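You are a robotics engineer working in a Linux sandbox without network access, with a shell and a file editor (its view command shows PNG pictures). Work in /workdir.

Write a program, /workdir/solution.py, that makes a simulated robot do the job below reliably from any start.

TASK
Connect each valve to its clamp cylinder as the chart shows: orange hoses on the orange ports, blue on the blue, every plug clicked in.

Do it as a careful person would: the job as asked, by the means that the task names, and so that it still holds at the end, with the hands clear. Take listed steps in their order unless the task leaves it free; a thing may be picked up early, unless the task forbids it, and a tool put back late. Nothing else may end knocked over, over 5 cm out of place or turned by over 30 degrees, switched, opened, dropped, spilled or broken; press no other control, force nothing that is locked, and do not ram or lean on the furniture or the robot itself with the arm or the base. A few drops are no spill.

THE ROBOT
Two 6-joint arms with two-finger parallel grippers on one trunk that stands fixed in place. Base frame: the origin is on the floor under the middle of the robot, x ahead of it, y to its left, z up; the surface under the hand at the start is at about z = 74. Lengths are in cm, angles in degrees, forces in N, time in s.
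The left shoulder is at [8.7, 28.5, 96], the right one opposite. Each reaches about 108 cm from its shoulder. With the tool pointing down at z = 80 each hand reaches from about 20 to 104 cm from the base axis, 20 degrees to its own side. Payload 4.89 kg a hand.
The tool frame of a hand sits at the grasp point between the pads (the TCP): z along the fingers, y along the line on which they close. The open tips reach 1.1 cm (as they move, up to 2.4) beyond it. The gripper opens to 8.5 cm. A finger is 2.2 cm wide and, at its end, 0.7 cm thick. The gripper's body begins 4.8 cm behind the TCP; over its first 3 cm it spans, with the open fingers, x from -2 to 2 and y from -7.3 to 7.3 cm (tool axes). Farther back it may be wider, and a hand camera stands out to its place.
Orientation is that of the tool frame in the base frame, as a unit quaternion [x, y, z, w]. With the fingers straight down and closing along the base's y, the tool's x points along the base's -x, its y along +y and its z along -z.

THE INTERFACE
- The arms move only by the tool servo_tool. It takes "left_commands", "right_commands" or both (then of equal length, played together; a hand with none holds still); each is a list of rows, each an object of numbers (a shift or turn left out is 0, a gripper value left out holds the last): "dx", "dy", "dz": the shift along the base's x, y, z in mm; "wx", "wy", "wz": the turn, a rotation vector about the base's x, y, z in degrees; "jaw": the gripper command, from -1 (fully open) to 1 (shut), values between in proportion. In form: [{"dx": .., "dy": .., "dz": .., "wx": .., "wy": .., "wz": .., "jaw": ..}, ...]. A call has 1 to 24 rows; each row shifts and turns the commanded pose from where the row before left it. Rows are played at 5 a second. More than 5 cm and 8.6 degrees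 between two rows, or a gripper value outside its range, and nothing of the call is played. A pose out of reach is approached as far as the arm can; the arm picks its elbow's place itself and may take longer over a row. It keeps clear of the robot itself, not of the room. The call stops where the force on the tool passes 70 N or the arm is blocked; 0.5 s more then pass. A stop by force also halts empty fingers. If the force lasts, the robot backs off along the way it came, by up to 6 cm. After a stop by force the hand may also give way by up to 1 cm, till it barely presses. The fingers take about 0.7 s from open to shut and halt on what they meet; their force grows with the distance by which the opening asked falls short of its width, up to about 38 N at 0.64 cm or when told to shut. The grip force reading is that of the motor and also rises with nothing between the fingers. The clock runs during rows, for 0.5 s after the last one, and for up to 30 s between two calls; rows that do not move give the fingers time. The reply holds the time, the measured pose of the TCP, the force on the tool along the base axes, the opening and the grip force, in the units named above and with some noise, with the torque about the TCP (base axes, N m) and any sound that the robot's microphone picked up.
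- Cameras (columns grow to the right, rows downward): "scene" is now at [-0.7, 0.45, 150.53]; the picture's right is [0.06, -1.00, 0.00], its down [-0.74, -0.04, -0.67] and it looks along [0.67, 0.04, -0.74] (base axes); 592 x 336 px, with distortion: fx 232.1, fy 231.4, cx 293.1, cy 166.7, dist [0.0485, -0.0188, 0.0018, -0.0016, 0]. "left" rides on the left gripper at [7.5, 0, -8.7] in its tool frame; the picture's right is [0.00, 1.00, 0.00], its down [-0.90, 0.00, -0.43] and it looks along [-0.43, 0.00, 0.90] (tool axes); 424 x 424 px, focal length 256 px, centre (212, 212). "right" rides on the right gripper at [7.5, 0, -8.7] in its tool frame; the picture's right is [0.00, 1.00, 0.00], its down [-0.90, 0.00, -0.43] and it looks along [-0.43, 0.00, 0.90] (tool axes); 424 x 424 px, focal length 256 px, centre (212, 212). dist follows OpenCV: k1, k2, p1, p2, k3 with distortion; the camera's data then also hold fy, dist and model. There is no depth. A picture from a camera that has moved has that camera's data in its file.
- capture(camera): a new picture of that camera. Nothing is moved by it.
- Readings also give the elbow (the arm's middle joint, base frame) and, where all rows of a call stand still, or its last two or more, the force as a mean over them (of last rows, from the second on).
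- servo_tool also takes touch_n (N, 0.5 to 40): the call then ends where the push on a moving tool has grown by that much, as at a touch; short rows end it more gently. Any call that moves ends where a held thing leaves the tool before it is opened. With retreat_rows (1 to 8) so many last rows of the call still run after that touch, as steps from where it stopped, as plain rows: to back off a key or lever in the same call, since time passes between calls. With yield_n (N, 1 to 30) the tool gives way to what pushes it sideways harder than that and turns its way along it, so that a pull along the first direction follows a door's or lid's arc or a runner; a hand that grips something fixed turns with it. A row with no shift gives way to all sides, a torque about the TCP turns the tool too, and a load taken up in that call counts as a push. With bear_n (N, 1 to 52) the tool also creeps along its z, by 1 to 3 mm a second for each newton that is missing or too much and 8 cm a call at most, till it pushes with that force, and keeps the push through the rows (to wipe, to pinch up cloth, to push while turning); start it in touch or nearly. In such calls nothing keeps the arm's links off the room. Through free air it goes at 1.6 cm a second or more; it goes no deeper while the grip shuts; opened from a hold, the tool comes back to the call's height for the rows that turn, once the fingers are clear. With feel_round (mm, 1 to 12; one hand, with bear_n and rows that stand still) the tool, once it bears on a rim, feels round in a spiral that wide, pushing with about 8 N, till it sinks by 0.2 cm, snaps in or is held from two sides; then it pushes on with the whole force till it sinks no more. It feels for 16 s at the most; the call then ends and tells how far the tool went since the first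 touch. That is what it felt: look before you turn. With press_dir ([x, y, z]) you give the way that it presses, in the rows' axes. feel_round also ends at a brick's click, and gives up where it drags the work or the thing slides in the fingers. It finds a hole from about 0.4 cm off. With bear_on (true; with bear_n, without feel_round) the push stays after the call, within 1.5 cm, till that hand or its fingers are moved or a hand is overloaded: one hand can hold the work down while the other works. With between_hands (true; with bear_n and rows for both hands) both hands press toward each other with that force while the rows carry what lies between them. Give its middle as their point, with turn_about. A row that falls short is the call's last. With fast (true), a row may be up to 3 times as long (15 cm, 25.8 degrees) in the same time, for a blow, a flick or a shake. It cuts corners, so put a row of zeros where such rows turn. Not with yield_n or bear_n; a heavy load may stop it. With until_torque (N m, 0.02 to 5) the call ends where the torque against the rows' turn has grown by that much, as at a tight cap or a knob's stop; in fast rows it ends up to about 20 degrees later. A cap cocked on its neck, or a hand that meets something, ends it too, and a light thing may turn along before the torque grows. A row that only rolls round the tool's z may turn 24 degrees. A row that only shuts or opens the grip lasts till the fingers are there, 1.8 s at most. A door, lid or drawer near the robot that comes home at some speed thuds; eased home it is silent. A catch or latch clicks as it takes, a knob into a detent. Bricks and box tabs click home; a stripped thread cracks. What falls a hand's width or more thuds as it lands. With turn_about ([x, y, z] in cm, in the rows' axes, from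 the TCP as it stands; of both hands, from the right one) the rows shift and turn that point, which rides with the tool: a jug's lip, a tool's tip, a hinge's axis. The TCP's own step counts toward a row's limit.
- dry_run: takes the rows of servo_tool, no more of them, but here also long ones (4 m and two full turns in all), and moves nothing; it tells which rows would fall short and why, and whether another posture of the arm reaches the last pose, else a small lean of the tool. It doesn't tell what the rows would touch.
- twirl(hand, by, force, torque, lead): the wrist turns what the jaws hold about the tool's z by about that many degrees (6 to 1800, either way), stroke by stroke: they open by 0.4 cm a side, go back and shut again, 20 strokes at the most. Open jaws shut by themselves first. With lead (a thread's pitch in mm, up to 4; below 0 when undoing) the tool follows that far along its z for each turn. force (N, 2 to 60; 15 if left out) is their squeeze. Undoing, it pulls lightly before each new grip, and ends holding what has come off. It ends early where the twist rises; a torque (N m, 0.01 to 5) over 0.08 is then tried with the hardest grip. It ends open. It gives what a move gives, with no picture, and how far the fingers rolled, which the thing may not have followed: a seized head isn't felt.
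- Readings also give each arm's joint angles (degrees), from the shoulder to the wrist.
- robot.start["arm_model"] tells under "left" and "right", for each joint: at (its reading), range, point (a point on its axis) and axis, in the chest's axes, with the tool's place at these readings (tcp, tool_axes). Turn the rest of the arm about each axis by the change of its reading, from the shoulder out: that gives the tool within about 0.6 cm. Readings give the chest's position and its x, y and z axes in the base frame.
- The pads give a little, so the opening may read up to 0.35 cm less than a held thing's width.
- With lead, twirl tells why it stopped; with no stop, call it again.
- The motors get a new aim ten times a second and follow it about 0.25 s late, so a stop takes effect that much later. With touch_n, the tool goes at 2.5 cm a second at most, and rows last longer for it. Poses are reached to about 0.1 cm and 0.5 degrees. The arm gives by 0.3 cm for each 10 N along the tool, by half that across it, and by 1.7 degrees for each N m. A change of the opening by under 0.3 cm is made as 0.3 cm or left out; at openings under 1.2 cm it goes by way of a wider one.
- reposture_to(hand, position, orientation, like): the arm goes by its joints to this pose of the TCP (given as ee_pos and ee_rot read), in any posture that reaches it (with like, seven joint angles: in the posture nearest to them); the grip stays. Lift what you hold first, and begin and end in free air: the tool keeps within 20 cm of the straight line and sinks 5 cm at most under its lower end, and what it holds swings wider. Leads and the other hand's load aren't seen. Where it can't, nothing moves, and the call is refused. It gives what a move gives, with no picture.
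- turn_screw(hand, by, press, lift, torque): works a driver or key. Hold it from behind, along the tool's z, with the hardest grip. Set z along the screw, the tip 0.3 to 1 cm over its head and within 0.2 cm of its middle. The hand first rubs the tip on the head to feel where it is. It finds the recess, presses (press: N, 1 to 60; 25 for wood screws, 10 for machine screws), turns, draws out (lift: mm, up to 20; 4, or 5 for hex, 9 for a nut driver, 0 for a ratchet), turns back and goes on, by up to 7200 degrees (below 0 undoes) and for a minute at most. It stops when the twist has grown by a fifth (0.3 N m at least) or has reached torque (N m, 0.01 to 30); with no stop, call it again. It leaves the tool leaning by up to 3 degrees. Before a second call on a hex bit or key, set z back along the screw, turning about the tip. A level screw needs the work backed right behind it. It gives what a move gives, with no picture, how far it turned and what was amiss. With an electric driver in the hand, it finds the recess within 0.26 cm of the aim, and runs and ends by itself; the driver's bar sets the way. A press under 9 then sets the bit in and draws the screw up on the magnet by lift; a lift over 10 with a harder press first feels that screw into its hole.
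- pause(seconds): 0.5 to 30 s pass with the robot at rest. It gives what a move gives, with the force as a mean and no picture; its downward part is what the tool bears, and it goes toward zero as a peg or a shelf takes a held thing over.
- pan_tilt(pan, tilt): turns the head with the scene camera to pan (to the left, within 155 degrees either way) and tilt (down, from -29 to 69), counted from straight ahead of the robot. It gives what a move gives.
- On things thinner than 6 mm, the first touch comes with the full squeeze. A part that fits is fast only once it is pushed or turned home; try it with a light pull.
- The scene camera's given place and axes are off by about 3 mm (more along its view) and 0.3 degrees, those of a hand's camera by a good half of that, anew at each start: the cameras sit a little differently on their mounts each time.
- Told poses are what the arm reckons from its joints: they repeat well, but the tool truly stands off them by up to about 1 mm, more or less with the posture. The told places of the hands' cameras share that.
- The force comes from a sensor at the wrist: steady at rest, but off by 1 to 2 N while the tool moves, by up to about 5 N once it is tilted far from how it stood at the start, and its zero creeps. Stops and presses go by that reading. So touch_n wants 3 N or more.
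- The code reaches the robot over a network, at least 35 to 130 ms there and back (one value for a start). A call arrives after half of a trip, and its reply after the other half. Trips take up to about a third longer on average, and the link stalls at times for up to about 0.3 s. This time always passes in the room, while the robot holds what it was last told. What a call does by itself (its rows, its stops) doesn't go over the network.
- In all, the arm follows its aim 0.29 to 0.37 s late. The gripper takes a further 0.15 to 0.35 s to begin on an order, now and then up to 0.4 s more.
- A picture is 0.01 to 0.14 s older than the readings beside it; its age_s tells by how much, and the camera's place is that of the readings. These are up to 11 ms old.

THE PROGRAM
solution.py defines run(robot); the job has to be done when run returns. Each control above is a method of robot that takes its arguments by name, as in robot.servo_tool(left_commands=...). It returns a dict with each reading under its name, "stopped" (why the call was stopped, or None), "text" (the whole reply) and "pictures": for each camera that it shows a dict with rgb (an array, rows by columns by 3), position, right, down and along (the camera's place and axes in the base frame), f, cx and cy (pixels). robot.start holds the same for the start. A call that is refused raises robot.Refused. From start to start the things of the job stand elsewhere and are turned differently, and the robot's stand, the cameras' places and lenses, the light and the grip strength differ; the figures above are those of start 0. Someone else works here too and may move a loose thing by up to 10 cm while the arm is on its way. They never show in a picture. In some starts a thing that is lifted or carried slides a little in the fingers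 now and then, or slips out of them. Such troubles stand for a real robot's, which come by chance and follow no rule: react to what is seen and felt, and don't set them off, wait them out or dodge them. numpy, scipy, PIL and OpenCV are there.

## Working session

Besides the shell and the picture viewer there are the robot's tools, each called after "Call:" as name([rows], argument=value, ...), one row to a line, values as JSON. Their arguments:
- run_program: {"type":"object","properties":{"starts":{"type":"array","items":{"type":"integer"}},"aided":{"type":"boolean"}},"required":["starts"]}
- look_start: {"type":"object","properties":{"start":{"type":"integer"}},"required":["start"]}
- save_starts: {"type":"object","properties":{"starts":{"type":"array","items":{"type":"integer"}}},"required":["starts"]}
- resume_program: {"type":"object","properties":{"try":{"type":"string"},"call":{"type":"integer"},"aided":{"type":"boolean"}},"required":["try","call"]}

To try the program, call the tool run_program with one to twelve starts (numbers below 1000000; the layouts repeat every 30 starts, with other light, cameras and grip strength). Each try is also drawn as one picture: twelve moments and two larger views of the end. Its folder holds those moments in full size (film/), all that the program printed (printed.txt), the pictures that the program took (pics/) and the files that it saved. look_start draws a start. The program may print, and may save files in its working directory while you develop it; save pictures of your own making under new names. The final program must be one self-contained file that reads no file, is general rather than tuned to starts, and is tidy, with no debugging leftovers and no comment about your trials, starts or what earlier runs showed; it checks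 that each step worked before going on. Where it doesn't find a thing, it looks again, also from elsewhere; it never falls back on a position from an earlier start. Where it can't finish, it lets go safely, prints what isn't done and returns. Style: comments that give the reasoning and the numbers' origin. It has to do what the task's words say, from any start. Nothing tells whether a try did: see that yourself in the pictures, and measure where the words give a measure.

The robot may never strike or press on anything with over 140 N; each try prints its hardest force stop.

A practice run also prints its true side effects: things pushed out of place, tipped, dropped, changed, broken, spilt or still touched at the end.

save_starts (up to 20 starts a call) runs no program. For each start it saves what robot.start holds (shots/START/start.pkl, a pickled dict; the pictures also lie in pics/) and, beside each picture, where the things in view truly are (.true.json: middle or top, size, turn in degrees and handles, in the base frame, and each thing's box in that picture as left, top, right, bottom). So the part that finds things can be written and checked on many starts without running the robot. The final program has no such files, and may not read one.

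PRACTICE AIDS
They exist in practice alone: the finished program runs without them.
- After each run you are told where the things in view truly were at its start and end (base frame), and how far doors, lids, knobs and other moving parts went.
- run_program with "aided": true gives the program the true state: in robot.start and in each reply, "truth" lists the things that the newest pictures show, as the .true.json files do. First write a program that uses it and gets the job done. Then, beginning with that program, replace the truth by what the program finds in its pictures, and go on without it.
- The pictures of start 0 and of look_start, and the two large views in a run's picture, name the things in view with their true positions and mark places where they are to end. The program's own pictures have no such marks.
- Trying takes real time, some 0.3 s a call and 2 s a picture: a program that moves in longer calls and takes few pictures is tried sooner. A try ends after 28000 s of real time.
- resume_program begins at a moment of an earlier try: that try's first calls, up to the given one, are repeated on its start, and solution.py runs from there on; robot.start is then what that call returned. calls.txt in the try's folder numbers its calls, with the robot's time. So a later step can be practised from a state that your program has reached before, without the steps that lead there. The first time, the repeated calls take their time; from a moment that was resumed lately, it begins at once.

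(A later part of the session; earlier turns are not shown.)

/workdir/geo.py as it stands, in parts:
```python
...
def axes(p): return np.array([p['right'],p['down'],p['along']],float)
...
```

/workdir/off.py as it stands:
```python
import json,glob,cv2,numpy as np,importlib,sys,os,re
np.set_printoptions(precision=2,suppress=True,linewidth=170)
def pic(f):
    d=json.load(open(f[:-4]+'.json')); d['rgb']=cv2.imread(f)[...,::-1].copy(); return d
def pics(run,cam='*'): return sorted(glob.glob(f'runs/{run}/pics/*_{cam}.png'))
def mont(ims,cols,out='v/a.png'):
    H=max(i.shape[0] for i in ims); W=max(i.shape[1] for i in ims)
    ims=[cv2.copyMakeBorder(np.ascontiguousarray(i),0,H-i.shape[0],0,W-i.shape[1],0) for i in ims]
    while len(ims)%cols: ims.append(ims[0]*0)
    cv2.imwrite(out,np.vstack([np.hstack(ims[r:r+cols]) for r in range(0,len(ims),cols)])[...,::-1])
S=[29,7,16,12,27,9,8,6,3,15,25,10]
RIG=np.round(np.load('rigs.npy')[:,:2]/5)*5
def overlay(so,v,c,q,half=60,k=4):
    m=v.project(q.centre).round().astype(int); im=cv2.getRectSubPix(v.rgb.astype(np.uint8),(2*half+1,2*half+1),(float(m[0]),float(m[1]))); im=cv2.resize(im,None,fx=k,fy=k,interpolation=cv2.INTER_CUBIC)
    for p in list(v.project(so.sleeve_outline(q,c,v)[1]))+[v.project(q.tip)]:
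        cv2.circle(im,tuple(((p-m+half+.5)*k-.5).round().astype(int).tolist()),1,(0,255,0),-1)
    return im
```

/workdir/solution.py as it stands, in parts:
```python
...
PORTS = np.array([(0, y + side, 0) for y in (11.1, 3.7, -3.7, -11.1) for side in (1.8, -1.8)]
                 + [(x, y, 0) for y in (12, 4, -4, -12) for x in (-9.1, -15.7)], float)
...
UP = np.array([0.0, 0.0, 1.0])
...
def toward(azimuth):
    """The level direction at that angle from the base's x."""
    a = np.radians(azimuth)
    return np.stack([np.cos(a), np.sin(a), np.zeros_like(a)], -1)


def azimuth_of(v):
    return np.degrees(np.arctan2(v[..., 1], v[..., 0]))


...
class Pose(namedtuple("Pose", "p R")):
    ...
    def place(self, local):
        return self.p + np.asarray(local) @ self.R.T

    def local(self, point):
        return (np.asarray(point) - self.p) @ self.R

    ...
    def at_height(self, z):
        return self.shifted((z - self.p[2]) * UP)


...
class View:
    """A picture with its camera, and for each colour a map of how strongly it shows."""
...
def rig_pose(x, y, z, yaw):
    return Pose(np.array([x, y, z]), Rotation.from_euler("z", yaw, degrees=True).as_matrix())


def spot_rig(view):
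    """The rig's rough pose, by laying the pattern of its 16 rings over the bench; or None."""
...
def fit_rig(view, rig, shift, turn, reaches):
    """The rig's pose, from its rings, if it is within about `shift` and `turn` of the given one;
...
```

Call:
run_program(starts=[0,7,12,9])

```text
start 0: the program ran to its end; ended at 407 s after 205 calls; force stops 0; side effects: orange hose a is still touched; orange hose b is still touched; picture: runs/017_start0/film.png
truly, at the start (base frame, cm): orange air hose middle [49.6, -29.5, 74.4]; orange hose plug middle [48.0, -18.4, 74.8], turned -4.0 degrees; orange hose plug middle [52.6, -18.7, 74.8], turned -4.0 degrees; blue air hose middle [52.2, 34.0, 74.4]; blue hose plug middle [44.2, 26.2, 74.8], turned 146.0 degrees; blue hose plug middle [48.0, 23.6, 74.8], turned 146.0 degrees; orange air hose middle [64.0, 37.4, 74.6]; orange hose plug middle [58.2, 27.7, 74.8], turned 160.0 degrees; orange hose plug middle [62.2, 26.4, 74.8], turned 159.0 degrees; blue air hose middle [60.8, -27.7, 74.4]; blue hose plug middle [57.6, -17.0, 74.8], turned 5.0 degrees; blue hose plug middle [62.1, -16.6, 74.8], turned 5.0 degrees; orange air hose middle [74.0, -28.1, 74.4]; orange hose plug middle [66.4, -19.7, 74.8], turned 30.0 degrees; orange hose plug middle [71.1, -17.2, 74.8], turned 27.0 degrees; blue air hose middle [66.7, 37.9, 74.5]
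truly, at the end (base frame, cm): orange air hose middle [69.8, -1.4, 90.8]; orange hose plug middle [74.9, 3.1, 80.1], turned -165.0 degrees; orange hose plug middle [65.8, -7.0, 80.1], turned -106.0 degrees; blue air hose middle [52.2, 34.0, 74.4]; blue hose plug middle [44.2, 26.2, 74.8], turned 146.0 degrees; blue hose plug middle [48.0, 23.6, 74.8], turned 146.0 degrees; orange air hose middle [70.9, 1.9, 90.7]; orange hose plug middle [65.8, 9.0, 80.1], turned 105.0 degrees; orange hose plug middle [74.6, -3.6, 81.0], turned 96.0 degrees; blue air hose middle [67.2, 12.1, 90.2]; blue hose plug middle [74.9, 6.9, 80.1], turned 135.0 degrees; blue hose plug middle [59.2, 17.0, 80.1], turned 162.0 degrees; orange air hose middle [70.6, 13.9, 91.0]; orange hose plug middle [74.9, 10.5, 80.1], turned 135.0 degrees; orange hose plug middle [65.8, 17.0, 80.1], turned 179.0 degrees; blue hose plug middle [65.8, 26.1, 74.8], turned -165.0 degrees
The chart shows V1 to C3, V2 to C1, V3 to C4, V4 to C2
EXC Trouble('the plug did not click in')
done [2, 3, 4, 5] t=407 troubles: ['the plug did not click in']

start 7: the program ran to its end; ended at 253 s after 131 calls; force stops 0; side effects: none; picture: runs/017_start7/film.png
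truly, at the start (base frame, cm): orange air hose middle [61.8, -34.3, 74.4]; orange hose plug middle [61.8, -23.1, 74.8], turned -12.0 degrees; orange hose plug middle [66.3, -24.0, 74.8], turned -12.0 degrees; blue air hose middle [49.0, 21.8, 74.4]; blue hose plug middle [51.9, 10.9, 74.8], turned -154.0 degrees; blue hose plug middle [56.0, 12.9, 74.8], turned -154.0 degrees; orange air hose middle [68.5, 30.1, 74.4]; orange hose plug middle [61.5, 21.3, 74.8], turned 153.0 degrees; orange hose plug middle [65.6, 19.3, 74.8], turned 153.0 degrees; blue air hose middle [76.6, -36.7, 74.4]; blue hose plug middle [72.0, -26.4, 74.8], turned 12.0 degrees; blue hose plug middle [76.5, -25.4, 74.8], turned 12.0 degrees; orange air hose middle [85.9, -38.5, 74.4]; orange hose plug middle [81.0, -28.4, 74.8], turned 15.0 degrees; orange hose plug middle [84.6, -27.5, 74.8], turned 19.0 degrees; blue air hose middle [81.5, 30.6, 74.4]
truly, at the end (base frame, cm): orange air hose middle [85.4, 8.8, 90.9]; orange hose plug middle [89.9, 5.5, 80.1], turned 106.0 degrees; orange hose plug middle [80.8, 12.0, 80.1], turned 176.0 degrees; blue air hose middle [49.0, 21.8, 74.4]; blue hose plug middle [51.9, 10.9, 74.8], turned -154.0 degrees; blue hose plug middle [56.0, 12.9, 74.8], turned -154.0 degrees; orange air hose middle [85.8, -7.5, 90.8]; orange hose plug middle [89.9, -1.9, 80.1], turned 46.0 degrees; orange hose plug middle [80.8, -12.0, 80.1], turned 65.0 degrees; blue air hose middle [76.8, -36.6, 74.4]; orange air hose middle [85.7, -38.6, 74.4]; blue air hose middle [81.5, 30.6, 74.4]; blue hose plug middle [79.1, 19.6, 74.8], turned 180.0 degrees; blue hose plug middle [83.7, 19.6, 74.8], turned 179.0 degrees; orange hose plug middle [93.4, 28.8, 74.8],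 turned 176.0 degrees; blue air hose middle [81.8, -7.6, 90.3]
The chart shows V1 to C3, V2 to C1, V3 to C4, V4 to C2
EXC Trouble('a move ended early: out of reach')
done [4, 5] t=253 troubles: ['a move ended early: out of reach']

start 12: the program ran to its end; ended at 327 s after 170 calls; force stops 0; side effects: none; picture: runs/017_start12/film.png
truly, at the start (base frame, cm): orange air hose middle [51.9, -42.1, 74.4]; orange hose plug middle [46.8, -32.0, 74.8], turned 15.0 degrees; orange hose plug middle [51.2, -30.8, 74.8], turned 15.0 degrees; blue air hose middle [38.1, 16.1, 74.4]; blue hose plug middle [36.2, 5.0, 74.8], turned -178.0 degrees; blue hose plug middle [40.8, 5.2, 74.8], turned -178.0 degrees; orange air hose middle [64.1, 19.2, 74.9]; orange hose plug middle [56.1, 11.7, 74.8], turned 144.0 degrees; orange hose plug middle [58.0, 9.9, 74.8], turned 136.0 degrees; blue air hose middle [59.8, -47.5, 74.8]; blue hose plug middle [57.0, -37.2, 75.0], turned -157.0 degrees; blue hose plug middle [59.7, -36.7, 74.8], turned 173.0 degrees; orange air hose middle [69.5, -44.0, 74.4]; orange hose plug middle [70.4, -32.7, 74.8], turned -16.0 degrees; orange hose plug middle [74.4, -34.0, 74.8], turned -13.0 degrees; blue air hose middle [67.0, 22.5, 74.4]
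truly, at the end (base frame, cm): orange air hose middle [70.8, -0.8, 90.9]; orange hose plug middle [74.9, -4.5, 80.1], turned 135.0 degrees; orange hose plug middle [65.8, 2.0, 80.1], turned 135.0 degrees; blue air hose middle [67.2, -2.7, 90.2]; blue hose plug middle [59.2, 2.0, 80.1], turned 170.0 degrees; blue hose plug middle [74.9, -8.0, 80.1], turned 135.0 degrees; orange air hose middle [64.1, 19.2, 74.9]; orange hose plug middle [56.1, 11.7, 74.8], turned 144.0 degrees; orange hose plug middle [58.0, 9.9, 74.8], turned 136.0 degrees; blue air hose middle [60.0, -47.5, 75.1]; blue hose plug middle [57.6, -37.0, 75.0], turned -159.0 degrees; blue hose plug middle [59.9, -36.7, 74.9], turned 173.0 degrees; orange air hose middle [69.9, -16.4, 90.8]; orange hose plug middle [74.9, -11.9, 80.1], turned -166.0 degrees; orange hose plug middle [65.8, -22.0, 80.1], turned -111.0 degrees; blue air hose middle [67.0, 22.5, 74.4]
The chart shows V1 to C3, V2 to C1, V3 to C4, V4 to C2
EXC Trouble('a move ended early: out of reach')
done [2, 3, 4] t=326 troubles: ['a move ended early: out of reach']

start 9: the program ran to its end; ended at 343 s after 178 calls; force stops 0; side effects: orange hose a is still touched; picture: runs/017_start9/film.png
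truly, at the start (base frame, cm): orange air hose middle [40.8, -14.1, 74.4]; orange hose plug middle [45.3, -3.8, 74.8], turned -35.0 degrees; orange hose plug middle [49.0, -6.5, 74.8], turned -35.0 degrees; blue air hose middle [57.8, 45.0, 74.4]; blue hose plug middle [50.7, 36.3, 74.8], turned 152.0 degrees; blue hose plug middle [54.7, 34.2, 74.8], turned 152.0 degrees; orange air hose middle [68.2, 43.0, 74.4]; orange hose plug middle [63.3, 32.8, 74.8], turned 166.0 degrees; orange hose plug middle [67.8, 31.7, 74.8], turned 166.0 degrees; blue air hose middle [58.9, -24.3, 74.4]; blue hose plug middle [57.3, -13.2, 74.8], turned -3.0 degrees; blue hose plug middle [61.9, -13.4, 74.8], turned -3.0 degrees; orange air hose middle [61.0, -26.4, 74.8]; orange hose plug middle [64.1, -15.8, 75.0], turned 171.0 degrees; orange hose plug middle [66.5, -17.5, 74.8], turned 140.0 degrees; blue air hose middle [76.4, 49.1, 74.4]
truly, at the end (base frame, cm): orange air hose middle [40.8, -14.1, 74.4]; orange hose plug middle [45.3, -3.8, 74.8], turned -35.0 degrees; orange hose plug middle [49.0, -6.5, 74.8], turned -35.0 degrees; blue air hose middle [72.4, 0.5, 90.4]; blue hose plug middle [79.9, 4.5, 80.1], turned 15.0 degrees; blue hose plug middle [64.2, -2.0, 80.1], turned 46.0 degrees; orange air hose middle [75.1, 17.9, 90.9]; orange hose plug middle [79.9, 15.5, 80.1], turned -46.0 degrees; orange hose plug middle [70.8, 22.0, 80.1], turned 44.0 degrees; blue air hose middle [58.9, -24.3, 74.4]; blue hose plug middle [57.3, -13.2, 74.8], turned -3.0 degrees; blue hose plug middle [61.9, -13.4, 74.8], turned -3.0 degrees; orange air hose middle [61.2, -26.5, 75.3]; orange hose plug middle [63.7, -15.9, 74.8], turned 174.0 degrees; orange hose plug middle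 [66.7, -17.5, 74.9], turned 137.0 degrees; blue air hose middle [76.3, 49.2, 74.4]
The chart shows V1 to C3, V2 to C1, V3 to C4, V4 to C2
EXC Trouble("a move ended early: stopped in row 6 (right hand): the force on the tool changed by as much as was asked; the commanded pose now lies on the row's line, as far along as the tool got")
done [2, 3, 4, 5] t=343 troubles: ['a move ended early: stopped in row 6 (ri']
```

```bash
cd /workdir; sed -i 's/| cut -c1/| sed "s,: the force on the tool changed by as much as was asked.*as the tool got,,; s,stopped in ,," | cut -c1/' lg; sed -i "s/grep -v '^  File\\\\|^    \[a-z~^\]/grep -v '^  File\\\\|^    [a-z~^_]/" lg; ./lg 017_start0 170| grep -v 'survey\|choose\|pick\|hand_over\|take\|bring'; for s in 7 12 9; do echo; ./lg 017_start$s 170 | grep -v 'survey\|choose\|pick\|hand_over\|take\|bring' | tail -16; done
```

```text
  27.4   -> (2,{left:(8,135),right:(2,225)},(Plug[ 66.62 -20.38  74.8 ][-0.5   0.87  0.01],0,1,True,True,3.77),right,Plug[-0.57  0.    1.89][0.59 0.   0.81])
  35.4     play right {'touch_n': 10} | None |  F [ 0.9  1.5 -1. ] tcp [ 67.36 -21.41  76.34]
  36.9   grip right Plug[-0.71 -0.    2.  ][ 0.59 -0.    0.81] gap 1.60 seen None 
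  47.5   -> ((270,180,135,0.16),P[45.76 -2.85 96.4 ],Plug[38.26 -1.11 86.  ][ 0.16 -0.   -0.99])
  62.4     play left {'touch_n': 10} | None |  F [ 0.4 -2.3 -0.7] tcp [37.28  0.03 86.97]
  64.1   grip left Plug[-0.14 -0.    1.6 ][0.64 0.   0.76] gap 1.64 seen None 
  70.5 plug_in (left,(8,135))
  70.5   grip left Plug[-0.14 -0.    1.6 ][0.64 0.   0.76] gap 1.64 seen None 
  74.2     play left {'touch_n': 8} | row 8 (left hand) |  F [ 0.9 -3.3 -5. ] tip [-8.87 12.   -0.63]
  78.2     play left {'touch_n': 30} | row 17 (left hand) | snap F [-0.7 -3.9  1.3] tip [-8.87 12.04 -1.39]
  78.2 plug_in (right,(2,225))
  78.2   grip right Plug[-0.71 -0.    2.  ][ 0.59 -0.    0.81] gap 1.60 seen None 
  82.1     play right {'touch_n': 8} | row 8 (right hand) |  F [-0.6 -0.1 -2.5] tip [ 0.21  5.58 -0.63]
  86.9     play right {'touch_n': 30} | row 21 (right hand) | snap F [1.  0.6 1.4] tip [ 0.36  5.73 -1.37]
  86.9 let_go 
 100.5   -> (3,{left:(9,120),right:(3,225)},(Plug[ 57.49 -17.79  74.78][-0.09  1.    0.  ],1,1,True,False,3.89),right,Plug[-0.57  0.    1.89][0.59 0.   0.81])
 108.4     play right {'touch_n': 10} | None |  F [0.4 0.6 0. ] tcp [ 57.67 -18.93  76.43]
 109.7   grip right Plug[-0.71  0.    1.93][ 0.59 -0.    0.81] gap 1.60 seen None 
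 120.9   -> ((270,180,135,0.13),P[45.76 -2.82 96.35],Plug[38.26 -1.11 86.  ][ 0.16 -0.   -0.99])
 135.8     play left {'touch_n': 10} | None |  F [-0.4 -2.2 -1.1] tcp [37.45  0.8  87.08]
 137.3   grip left Plug[-0.06 -0.    1.61][0.64 0.   0.77] gap 1.64 seen None 
 145.1 plug_in (left,(9,120))
 145.1   grip left Plug[-0.06 -0.    1.61][0.64 0.   0.77] gap 1.64 seen None 
 148.8     play left {'touch_n': 8} | row 7 (left hand) |  F [ 0.5 -2.  -4.7] tip [-15.58  12.11  -0.62]
 152.7     play left {'touch_n': 30} | row 17 (left hand) | snap F [ 0.6 -2.8 -0.7] tip [-15.52  12.07  -1.39]
 152.7 plug_in (right,(3,225))
 152.7   grip right Plug[-0.71  0.    1.93][ 0.59 -0.    0.81] gap 1.60 seen None 
 156.6     play right {'touch_n': 8} | row 8 (right hand) |  F [-1.3 -0.1 -3. ] tip [ 0.22  2.01 -0.54]
 161.1     play right {'touch_n': 30} | row 20 (right hand) | snap F [0.3 0.3 2. ] tip [ 0.28  2.05 -1.29]
 161.1 let_go 
 174.9   -> (4,{left:(14,165),right:(4,285)},(Plug[ 47.78 -19.22  74.79][0.05 1.   0.  ],0,1,True,False,3.74),right,Plug[-0.57  0.    1.89][0.59 0.   0.81])
 183.1     play right {'touch_n': 10} | None |  F [0.  0.7 0.5] tcp [ 47.8  -20.51  76.34]
 184.6   grip right Plug[-0.57  0.    1.98][ 0.59 -0.    0.81] gap 1.60 seen None 
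 196.9   -> ((270,180,90,0.12),P[45.76  3.27 96.47],Plug[38.26  4.89 86.  ][ 0.16 -0.   -0.99])
 213.8     play left {'touch_n': 10} | None |  F [ 0.3 -1.5 -1.8] tcp [38.12  6.46 87.16]
 215.3   grip left Plug[-0.06 -0.    1.58][0.64 0.   0.77] gap 1.60 seen None 
 224.7 plug_in (left,(14,165))
 224.7   grip left Plug[-0.06 -0.    1.58][0.64 0.   0.77] gap 1.60 seen None 
 228.6     play left {'touch_n': 8} | row 8 (left hand) |  F [ 0.4 -2.5 -4.8] tip [ -8.96 -11.91  -0.7 ]
 233.1     play left {'touch_n': 30} | row 20 (left hand) | snap F [ 0.3 -3.8  1. ] tip [ -8.89 -11.92  -1.43]
 233.1 plug_in (right,(4,285))
 233.1   grip right Plug[-0.57  0.    1.98][ 0.59 -0.    0.81] gap 1.60 seen None 
 236.7     play right {'touch_n': 8} | row 8 (right hand) |  F [ 0.3  0.7 -4.4] tip [ 0.13 -1.85 -0.55]
 241.1     play right {'touch_n': 30} | row 19 (right hand) | snap F [-0.3  2.5 -0.7] tip [ 0.15 -1.75 -1.32]
 241.1 let_go 
 256.6   -> (5,{left:(15,135),right:(5,300)},(Plug[ 76.86 -20.58  74.79][-0.27  0.96 -0.  ],1,1,True,False,3.61),right,Plug[-0.57  0.    1.89][0.59 0.   0.81])
 266.4     play right {'touch_n': 10} | None |  F [ 0.8  0.5 -0.6] tcp [ 77.24 -21.62  76.38]
 267.7   grip right Plug[-0.67 -0.    1.84][0.59 0.   0.81] gap 1.60 seen None 
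 278.5   -> ((270,180,135,0.14),P[45.76 -2.73 96.3 ],Plug[38.26 -1.11 86.  ][ 0.16 -0.   -0.99])
 293.3     play left {'touch_n': 10} | None |  F [-0.1 -2.1 -2. ] tcp [37.58  1.17 87.09]
 294.9   grip left Plug[-0.09  0.    1.6 ][ 0.65 -0.    0.76] gap 1.64 seen None 
 302.7 plug_in (left,(15,135))
 302.7   grip left Plug[-0.09  0.    1.6 ][ 0.65 -0.    0.76] gap 1.64 seen None 
 306.6     play left {'touch_n': 8} | row 8 (left hand) |  F [ 0.7 -2.9 -4.6] tip [-15.51 -11.99  -0.77]
 310.9     play left {'touch_n': 30} | row 19 (left hand) | snap F [ 0.3 -3.3 -1.6] tip [-15.46 -12.05  -1.46]
 310.9 plug_in (right,(5,300))
 310.9   grip right Plug[-0.67 -0.    1.84][0.59 0.   0.81] gap 1.60 seen None 
 314.4     play right {'touch_n': 8} | row 8 (right hand) |  F [ 0.7  0.9 -4.8] tip [ 0.11 -5.34 -0.52]
 318.5     play right {'touch_n': 30} | row 17 (right hand) | snap F [-0.9  1.7  1.8] tip [ 0.1  -5.37 -1.3 ]
 318.5 let_go 
 334.5   -> (6,{left:(10,195),right:(6,270)},(Plug[58.21 28.27 74.78][-0.33 -0.94  0.  ],0,-1,False,True,3.41),left,Plug[-0.57  0.    1.89][0.59 0.   0.81])
 342.2     play left {'touch_n': 10} | None |  F [ 1.  -0.5 -1.5] tcp [58.65 29.48 76.34]
 343.8   grip left Plug[-0.53 -0.    1.89][0.59 0.   0.81] gap 1.60 seen None 
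 354.6   -> ((135,225,225,0.26),P[43.5   8.81 96.42],Plug[39.28  2.42 86.  ][ 0.11  0.11 -0.99])
 369.6     play right {'touch_n': 10} | None |  F [-1.3  0.   1.1] tcp [40.29 -0.01 87.07]
 371.1   grip right Plug[-0.1 -0.   1.6][ 0.64 -0.    0.77] gap 1.64 seen None 
 379.4 plug_in (left,(10,195))
 379.4   grip left Plug[-0.53 -0.    1.89][0.59 0.   0.81] gap 1.60 seen None 
 383.2     play left {'touch_n': 8} | row 8 (left hand) |  F [ 0.2 -3.   1.2] tip [-8.89  4.09 -0.49]
 387.6     play left {'touch_n': 30} | row 19 (left hand) | snap F [ 1.9 -5.   0.2] tip [-8.85  4.12 -1.47]
 387.6 plug_in (right,(6,270))
 387.6   grip right Plug[-0.1 -0.   1.6][ 0.64 -0.    0.77] gap 1.64 seen None 
 391.1     play right {'touch_n': 8} | row 7 (right hand) |  F [-0.1  0.7  0.4] tip [ 0.08 -9.19 -0.09]
 403.2     play right {'bear_n': 30, 'press_dir': [0, 0, -1], 'feel_round': 4} | row 10 (right hand): it sank and bears again, or is held from two sides; the commanded po
 407.1     play right ['bear_n', 'press_dir', 'turn_about'] | None |  F [-2.4 -1.7 28.6] tip [-0.17 -8.65 -0.77]
 407.1   TROUBLE in plug_in : the plug did not click in
 407.1 Traceback (most recent call last):
<run_path>.Trouble: the plug did not click in


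 215.2   grip left Plug[-0.11 -0.    1.52][ 0.64 -0.    0.77] gap 1.64 seen None 
 223.8 plug_in (left,(8,135))
 223.8   grip left Plug[-0.11 -0.    1.52][ 0.64 -0.    0.77] gap 1.64 seen None 
 227.4     play left {'touch_n': 8} | row 8 (left hand) |  F [ 1.7  2.3 -4.7] tip [-9.23 12.04 -0.62]
 231.1     play left {'touch_n': 30} | row 16 (left hand) |  F [1.1 2.2 2.7] tip [-9.25 12.05 -0.8 ]
 234.9     play left ['bear_n', 'press_dir', 'turn_about'] | None | snap F [ 1.8  2.9 29.9] tip [-9.08 11.91 -1.39]
 234.9 plug_in (right,(2,195))
 234.9   grip right Plug[-0.63  0.    1.92][ 0.58 -0.    0.81] gap 1.60 seen None 
 238.7     play right {'touch_n': 8} | row 4 (right hand) |  F [-0.6 -0.5 -1. ] tip [ 0.03  5.51 -0.04]
 242.0     play right {'bear_n': 30, 'press_dir': [0, 0, -1], 'feel_round': 4} | row 10 (right hand): it sank and bears again, or is held from two sides; the commanded po
 245.9     play right ['bear_n', 'press_dir', 'turn_about'] | None | snap F [ 1.3  1.2 28.3] tip [ 0.32  5.6  -1.44]
 245.9 let_go 
 253.1   TROUBLE in let_go : a move ended early: out of reach
 253.1 Traceback (most recent call last):
<run_path>.Trouble: a move ended early: out of reach


 293.8   grip left Plug[-0.07 -0.    1.66][ 0.65 -0.    0.76] gap 1.65 seen None 
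 301.4 plug_in (left,(15,135))
 301.4   grip left Plug[-0.07 -0.    1.66][ 0.65 -0.    0.76] gap 1.65 seen None 
 304.6     play left {'touch_n': 8} | row 6 (left hand) |  F [-1.8 -0.2  0.1] tip [-15.72 -11.94  -0.1 ]
 307.9     play left {'bear_n': 30, 'press_dir': [0, 0, -1], 'feel_round': 4} | row 10 (left hand): it sank and bears again, or is held from two sides; the commanded pose
 311.8     play left ['bear_n', 'press_dir', 'turn_about'] | None | snap F [-2.8  0.5 29.5] tip [-15.49 -12.12  -1.44]
 311.8 plug_in (right,(5,300))
 311.8   grip right Plug[-0.62 -0.    2.01][0.59 0.   0.81] gap 1.60 seen None 
 315.0     play right {'touch_n': 8} | row 6 (right hand) |  F [-1.5  0.6  4.6] tip [ 0.07 -5.48  0.06]
 320.6     play right {'bear_n': 30, 'press_dir': [0, 0, -1], 'feel_round': 4} | row 10 (right hand): it sank and bears again, or is held from two sides; the commanded po
 320.6 let_go 
 326.4   TROUBLE in let_go : a move ended early: out of reach
 326.4 Traceback (most recent call last):
               for hand in self.hands}, step=3.0)
<run_path>.Trouble: a move ended early: out of reach


 296.2     play right {'touch_n': 10} | None |  F [0.7 1.5 1.5] tcp [50.53  7.62 87.34]
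 297.7   grip right Plug[-0.09 -0.    1.61][ 0.64 -0.    0.76] gap 1.60 seen None 
 305.5 plug_in (left,(15,135))
 305.5   grip left Plug[-0.55  0.    1.85][ 0.59 -0.    0.81] gap 1.60 seen None 
 308.9     play left {'touch_n': 8} | row 6 (left hand) |  F [-1.3 -1.8  2.4] tip [-15.51 -11.98  -0.18]
 312.6     play left {'bear_n': 30, 'press_dir': [0, 0, -1], 'feel_round': 4} | row 10 (left hand): it sank and bears again, or is held from two sides; the commanded pose
 312.6 plug_in (right,(5,285))
 312.6   grip right Plug[-0.09 -0.    1.61][ 0.64 -0.    0.76] gap 1.60 seen None 
 316.0     play right {'touch_n': 8} | row 6 (right hand) |  F [0.4 1.6 1.9] tip [ 0.23 -5.38 -0.02]
 319.3     play right {'bear_n': 30, 'press_dir': [0, 0, -1], 'feel_round': 4} | row 10 (right hand): it sank and bears again, or is held from two sides; the commanded po
 319.3 let_go 
 334.8   -> (0,{left:(0,120),right:(12,165)},(Plug[ 65.85 -18.05  74.79][0.64 0.77 0.  ],0,1,True,True,1.21),right,Plug[-0.57  0.    1.89][0.59 0.   0.81])
 343.0     play right {'touch_n': 10} | row 6 (right hand) |  F [1.4 2.3 0.6] tcp [ 65.18 -18.87  76.92]
 343.0 Traceback (most recent call last):
<run_path>.Trouble: a move ended early: row 6 (right hand)
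```

```bash
cd /workdir; grep -n "feel_round" runs/017_start0/log.txt | cut -c1-600; tail -5 runs/017_start0/calls.txt | cut -c1-300; python - <<'E'
from off import *
P=pics('017_start0'); Q=pics('017_start9')
print(P[-9:],Q[-6:])
mont([pic(f)['rgb'] for f in P[-8:-3]+P[-2:]+[P[-3]]]+[pic(f)['rgb'] for f in [Q[-6],Q[-5],Q[-4],Q[-1]]],4)
E
```

```text
114: 403.2     play right {'bear_n': 30, 'press_dir': [0, 0, -1], 'feel_round': 4} | stopped in row 10 (right hand): it sank and bears again, or is held from two sides; the commanded pose is now the measured one |  F [-0.8 -0.3  2.6] tip [-0.38 -8.63 -0.59]
201 403.2 s servo_tool
202 407.1 s servo_tool
203 407.2 s capture
204 407.2 s capture
205 407.3 s capture
['runs/017_start0/pics/212_left.png', 'runs/017_start0/pics/220_right.png', 'runs/017_start0/pics/222_right.png', 'runs/017_start0/pics/227_right.png', 'runs/017_start0/pics/231_left.png', 'runs/017_start0/pics/235_right.png', 'runs/017_start0/pics/241_scene.png', 'runs/017_start0/pics/242_left.png', 'runs/017_start0/pics/243_right.png'] ['runs/017_start9/pics/205_right.png', 'runs/017_start9/pics/207_right.png', 'runs/017_start9/pics/209_right.png', 'runs/017_start9/pics/212_scene.png', 'runs/017_start9/pics/213_left.png', 'runs/017_start9/pics/214_right.png']
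```

View /workdir/v/a.png

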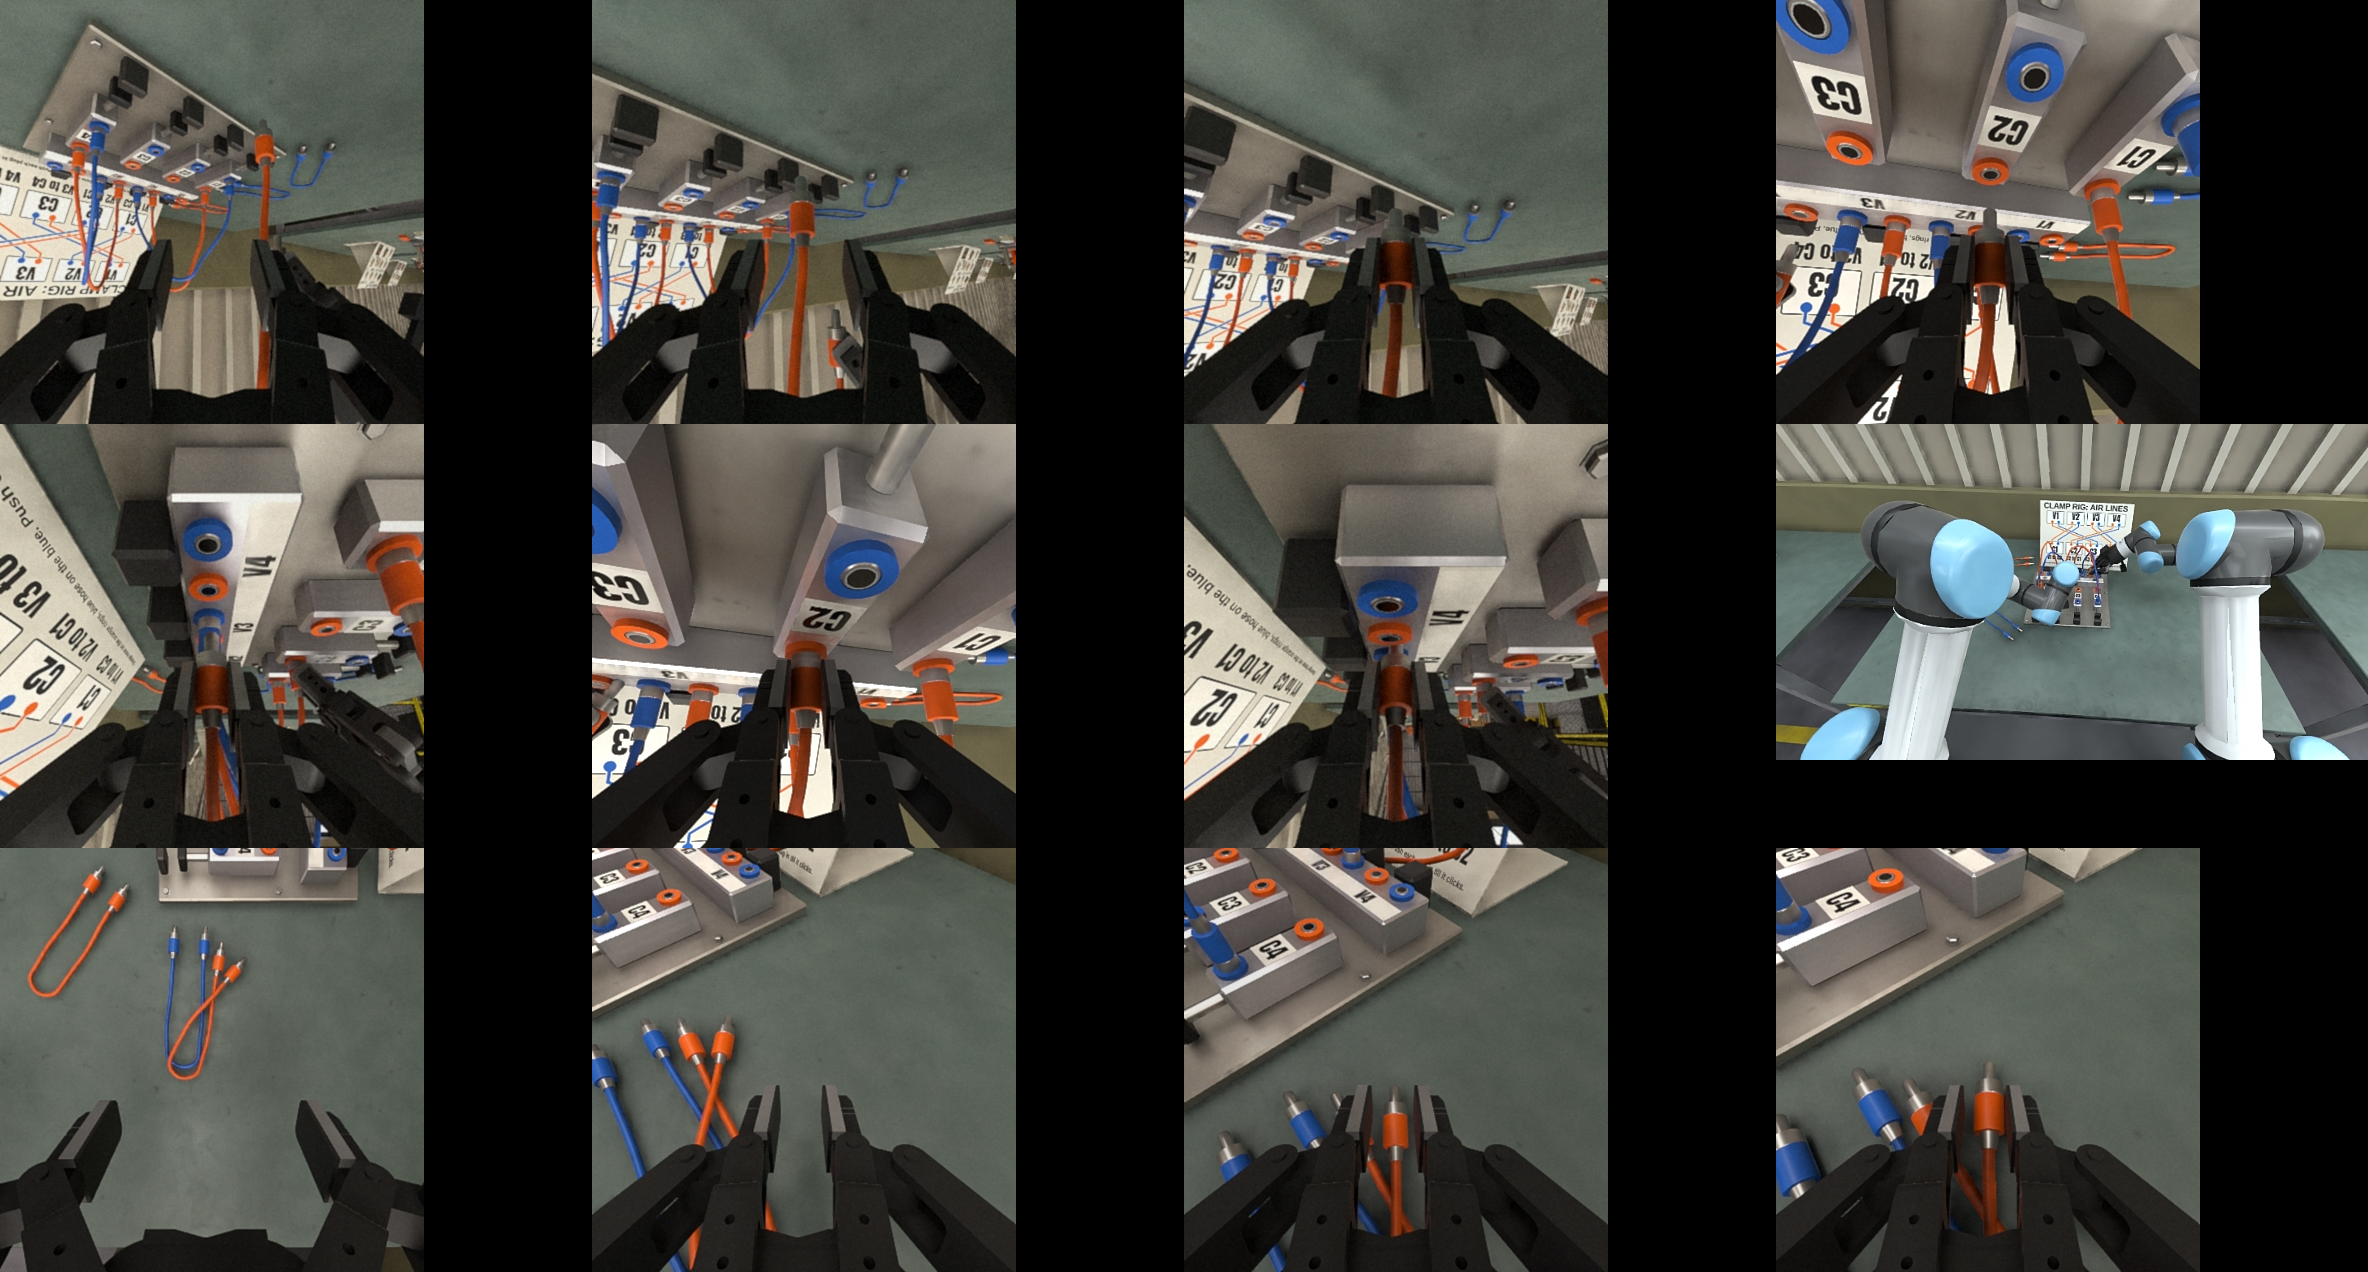

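```bash
cd /workdir; cat > t12.py <<'E'
from off import *
from solution import *
import sys
def rigs(run):
    sh={};R=[]
    for h in('right','left'):
        v=View(pic(pics(run,h)[1])); rig,seen=fit_rig(v,spot_rig(v),.5,1,(5,3,2)); sh[h]=rig.p[2]-79; R.append(rig.at_height(79))
    return sh,rig_pose(*np.mean([r.p for r in R],0),np.mean([azimuth_of(r.R[:,0]) for r in R])),R
def insertions(run):
    L=open(f'runs/{run}/log.txt').read().split('\n'); out=[]
    allp=[(json.load(open(f[:-4]+'.json')),f) for f in pics(run) if 'scene' not in f]
    for i,l in enumerate(L):
        m=re.match(r'\s*([\d.]+) plug_in \((\w+),\((\d+),(\d+)',l)
        if m:
            t,h,p,lean=float(m[1]),m[2],int(m[3]),int(m[4]); tips=[]
            for k in L[i+2:]:
                if 'play' not in k: break
                tips.append((np.array(re.search(r'tip \[(.*)\]',k)[1].split(),float),'snap' in k))
            out.append((t,h,p,lean,tips))
    return out
if __name__=='__main__':
  for run in sys.argv[1:]:
    sh,rig,R=rigs(run); print(run,sh,rig.p,azimuth_of(rig.R[:,0]),R[0].p,R[1].p)
    for t,h,p,lean,tips in insertions(run):
        F=np.array([toward(lean),toward(lean+90),UP]).T
        best=None
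        for f in pics(run,h):
            d=json.load(open(f[:-4]+'.json')); loc=rig.local(d['position'])-PORTS[p]
            if abs(loc[2]-8)<2 and np.linalg.norm(loc[:2]-11.3*toward(lean)[:2])<1.5: best=f
        v=View(pic(best)); v.position+=sh[h]*v.axes[2]
        r,seen=fit_rig(v,rig,.2,.05,(5,3,2)); est=rig.local(r.place(PORTS[p]))-PORTS[p]
        fin=tips[-1][0]-PORTS[p]
        print('  ',h[0],p,lean,'seat',(fin@F),'local',est@F,'err',((fin-est)@F)[:2],'seen %.2f %d'%(seen[p],(seen>.5).sum()),len(tips),tips[0][0][2],tips[-1][1],best[-13:])
E
python t12.py 017_start0 017_start7 017_start12 017_start9
```

```text
017_start0 {'right': np.float64(0.08444836391097965), 'left': np.float64(0.18374457755189155)} [74.76  4.93 79.  ] 0.06470394039691553 [74.83  4.88 79.  ] [74.68  4.98 79.  ]
   l 8 135 seat [-0.13 -0.19 -1.39] local [-0.07 -0.2  -0.04] err [-0.07  0.01] seen 0.94 10 2 -0.63 True /048_left.pngTraceback (most recent call last):
  File "/workdir/t12.py", line 30, in <module>
    v=View(pic(best)); v.position+=sh[h]*v.axes[2]
           ~~~^^^^^^
  File "/workdir/off.py", line 4, in pic
    d=json.load(open(f[:-4]+'.json')); d['rgb']=cv2.imread(f)[...,::-1].copy(); return d
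                     ~^^^^^
TypeError: 'NoneType' object is not subscriptable
```

```bash
cd /workdir; sed -i 's/abs(loc\[2\]-8)<2 and np.linalg.norm(loc\[:2\]-11.3\*toward(lean)\[:2\])<1.5/abs(loc[2]-8.5)<2.5 and np.linalg.norm(loc[:2]-12.3*toward(lean)[:2])<1.5/' t12.py; python t12.py 017_start0 017_start7 017_start12 017_start9
```

```text
017_start0 {'right': np.float64(0.08444836391097965), 'left': np.float64(0.18374457755189155)} [74.76  4.93 79.  ] 0.06470394039691553 [74.83  4.88 79.  ] [74.68  4.98 79.  ]
   l 8 135 seat [-0.13 -0.19 -1.39] local [-0.07 -0.2  -0.04] err [-0.07  0.01] seen 0.94 10 2 -0.63 True /048_left.png
   r 2 225 seat [-0.42  0.09 -1.37] local [-0.19  0.05  0.1 ] err [-0.23  0.04] seen 0.98 6 2 -0.63 True 053_right.png
   l 9 120 seat [-0.03 -0.19 -1.39] local [-0.03 -0.19 -0.05] err [0. 0.] seen 0.83 8 2 -0.62 True /097_left.png
   r 3 225 seat [-0.3   0.09 -1.29] local [-0.2   0.06  0.07] err [-0.11  0.03] seen 0.98 6 2 -0.54 True 101_right.png
   l 14 165 seat [-0.18 -0.13 -1.43] local [-0.11 -0.18  0.02] err [-0.07  0.05] seen 0.96 6 2 -0.7 True /144_left.png
   r 4 285 seat [-0.11  0.18 -1.32] local [-0.07  0.13  0.13] err [-0.04  0.05] seen 0.98 5 2 -0.55 True 148_right.png
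   l 15 135 seat [-0.21 -0.13 -1.46] local [-0.01 -0.19  0.02] err [-0.19  0.05] seen 0.94 7 2 -0.77 True /188_left.png
   r 5 300 seat [-0.06  0.15 -1.3 ] local [-0.04  0.12  0.08] err [-0.02  0.03] seen 0.98 6 2 -0.52 True 193_right.png
   l 10 195 seat [-0.27 -0.05 -1.47] local [-0.19 -0.12 -0.  ] err [-0.09  0.07] seen 1.00 10 2 -0.49 True /231_left.png
   r 6 270 seat [-0.65 -0.17 -0.77] local [-0.08  0.1   0.1 ] err [-0.57 -0.27] seen 1.00 4 3 -0.09 False 235_right.png
017_start7 {'right': np.float64(0.020055009878902297), 'left': np.float64(0.46710673301238614)} [90.02  0.01 79.  ] 0.05010980237407269 [89.98 -0.08 79.  ] [90.06  0.1  79.  ]
   l 5 135 seat [-0.1   0.06 -1.3 ] local [0.05 0.3  0.12] err [-0.15 -0.24] seen 0.94 5 2 0.11 True /049_left.png
   r 15 225 seat [-0.13 -0.08 -1.39] local [ 0.06 -0.23  0.03] err [-0.19  0.15] seen 0.96 9 2 -0.65 True 055_right.png
   l 4 135 seat [-0.08  0.07 -1.38] local [0.05 0.32 0.1 ] err [-0.14 -0.25] seen 0.98 6 2 0.05 True /098_left.png
   r 14 285 seat [-0.06 -0.14 -1.33] local [-0.04 -0.28  0.05] err [-0.02  0.14] seen 0.98 5 2 -0.62 True 103_right.png
   l 8 135 seat [-0.08  0.05 -1.39] local [0.04 0.28 0.04] err [-0.12 -0.23] seen 0.88 11 3 -0.62 True /146_left.png
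   r 2 195 seat [-0.33 -0.01 -1.44] local [ 0.02 -0.09 -0.01] err [-0.36  0.07] seen 1.00 4 3 -0.04 True 151_right.png
017_start12 {'right': np.float64(0.10224313196708579), 'left': np.float64(0.3226170891762479)} [ 74.88 -10.03  79.  ] 0.11773578636509002 [ 74.89 -10.02  79.  ] [ 74.88 -10.03  79.  ]
   l 8 135 seat [-0.09 -0.09 -1.36] local [-0.07 -0.09 -0.02] err [-0.03 -0.  ] seen 0.98 10 2 -0.58 True /048_left.png
   r 2 225 seat [-0.18  0.   -1.34] local [-0.06 -0.11  0.06] err [-0.12  0.11] seen 1.00 6 2 -0.55 True 053_right.png
   l 9 135 seat [-0.13 -0.09 -1.43] local [-0.06 -0.1  -0.02] err [-0.08  0.01] seen 0.94 7 2 -0.69 True /099_left.png
   r 3 225 seat [-0.16  0.   -1.25] local [-0.06 -0.08  0.02] err [-0.1   0.08] seen 0.96 6 2 -0.49 True 104_right.png
   l 14 165 seat [-0.25 -0.07 -1.69] local [-0.11 -0.08  0.04] err [-0.14  0.01] seen 1.00 6 2 -0.64 True /146_left.png
   r 4 285 seat [-0.13  0.05 -1.23] local [-0.09 -0.05  0.08] err [-0.04  0.1 ] seen 1.00 6 2 -0.53 True 151_right.png
   l 15 135 seat [-0.23 -0.06 -1.44] local [-0.07 -0.05  0.03] err [-0.17 -0.01] seen 0.90 7 3 -0.1 True /190_left.png
   r 5 300 seat [-0.44  0.04 -1.33] local [-0.05 -0.07  0.06] err [-0.39  0.1 ] seen 0.96 6 2 0.06 True 196_right.png
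017_start9 {'right': np.float64(-0.2621451011657854), 'left': np.float64(-0.07841499203851754)} [79.75  9.95 79.  ] 0.01657795694701591 [79.68  9.89 79.  ] [79.83 10.01 79.  ]
   l 8 135 seat [-0.3  -0.18 -1.44] local [-0.18 -0.33 -0.05] err [-0.11  0.14] seen 0.96 8 2 -0.39 True /048_left.png
   r 2 225 seat [-0.13  0.03 -1.16] local [-0.06  0.17  0.04] err [-0.06 -0.14] seen 0.98 6 2 -0.5 True 053_right.png
   l 9 135 seat [-0.33 -0.13 -1.43] local [-0.13 -0.32 -0.05] err [-0.2   0.18] seen 0.96 8 2 -0.01 True /098_left.png
   r 3 225 seat [-0.31  0.06 -1.54] local [-0.1   0.15  0.01] err [-0.21 -0.09] seen 1.00 6 2 -0.69 True 103_right.png
   l 4 195 seat [-0.21  0.06 -1.39] local [-0.26 -0.08  0.03] err [0.05 0.14] seen 0.94 6 2 -0.67 True /145_left.png
   r 14 255 seat [-0.18  0.1  -1.3 ] local [-0.04  0.22  0.02] err [-0.14 -0.13] seen 1.00 9 2 -0.5 True 149_right.png
   l 15 135 seat [-0.32 -0.15 -1.4 ] local [-0.17 -0.29  0.04] err [-0.15  0.14] seen 0.94 6 2 -0.18 True /189_left.png
   r 5 285 seat [-0.18  0.11 -1.37] local [-0.02  0.32  0.02] err [-0.16 -0.21] seen 1.00 8 2 -0.02 True 193_right.png
```

```bash
cd /workdir; cat > t13.py <<'E'
from off import *
from solution import *
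def mirror(v,r0=245,r1=300):
    band=np.log(v.rgb[r0:r1].sum(2)+30)
    g=np.tanh(cv2.Sobel(cv2.GaussianBlur(band,(0,0),1.0),cv2.CV_32F,1,0)/1.5)
    sh=np.arange(-24,25)
    sc=np.array([-(g*np.roll(g[:,::-1],k,1))[:,60:-60].sum() for k in sh])
    k=1+sc[1:-1].argmax(); a,b,c=sc[k-1:k+2]
    return (sh[k]+.5*(c-a)/(2*b-a-c))/2
for run in ('017_start0','017_start7','017_start12','017_start9'):
  for h in('left','right'):
    u=np.array([mirror(View(pic(f))) for f in pics(run,h)])
    print(run,h,'%.2f cm'%(np.median(u)*12.5/256),u[:22])
E
python t13.py
```

```text
017_start0 left 0.11 cm [2.31 2.07 2.3  2.19 2.19 2.24 2.16 2.08 2.17 2.14 2.14 2.16 2.08 2.16 2.15 2.15 2.17 2.17 2.17 2.13 2.21 2.18]
017_start0 right -0.01 cm [-0.18 -0.19 -0.14 -0.26 -0.12 -0.18 -0.01 -0.14 -0.21 -0.22 -0.29  0.04 -0.17 -0.25 -0.17 -0.16 -0.1  -0.19 -0.14 -0.21 -0.19 -0.28]
017_start7 left -0.20 cm [-4.03 -3.99 -4.23 -4.1  -4.1  -4.07 -4.02 -4.06 -4.1  -3.97 -3.99 -4.08 -4.08 -4.12 -4.14 -4.05 -4.03 -4.17 -4.17]
017_start7 right 0.13 cm [2.59 2.62 2.62 2.56 2.45 2.52 2.59 2.64 2.46 2.38 2.53 2.79 2.61 2.57 2.4  2.5  2.6  2.66]
017_start12 left 0.04 cm [0.72 0.97 0.73 0.71 0.77 0.66 0.83 0.64 0.68 0.76 0.68 0.8  0.64 0.69 0.82 0.81 0.83 0.71 0.66 0.71 0.87 0.83]
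017_start12 right 0.07 cm [1.62 1.43 1.6  1.4  1.45 1.37 1.48 1.59 1.49 1.46 1.52 1.55 1.61 1.49 1.31 1.4  1.51 1.58 1.4  1.39 1.48 1.36]
017_start9 left 0.16 cm [3.33 3.23 3.25 3.17 2.99 3.03 3.33 2.99 3.15 3.12 3.27 3.21 2.95 3.13 3.19 3.2  3.32 3.43 3.16 3.21 2.96 3.23]
017_start9 right -0.18 cm [-3.73 -3.76 -3.75 -3.71 -3.79 -3.72 -3.81 -3.72 -3.73 -3.8  -3.87 -3.74 -3.71 -3.68 -3.77 -3.82  9.58 -3.74 -3.87 -3.75 -3.7  -3.59]
```

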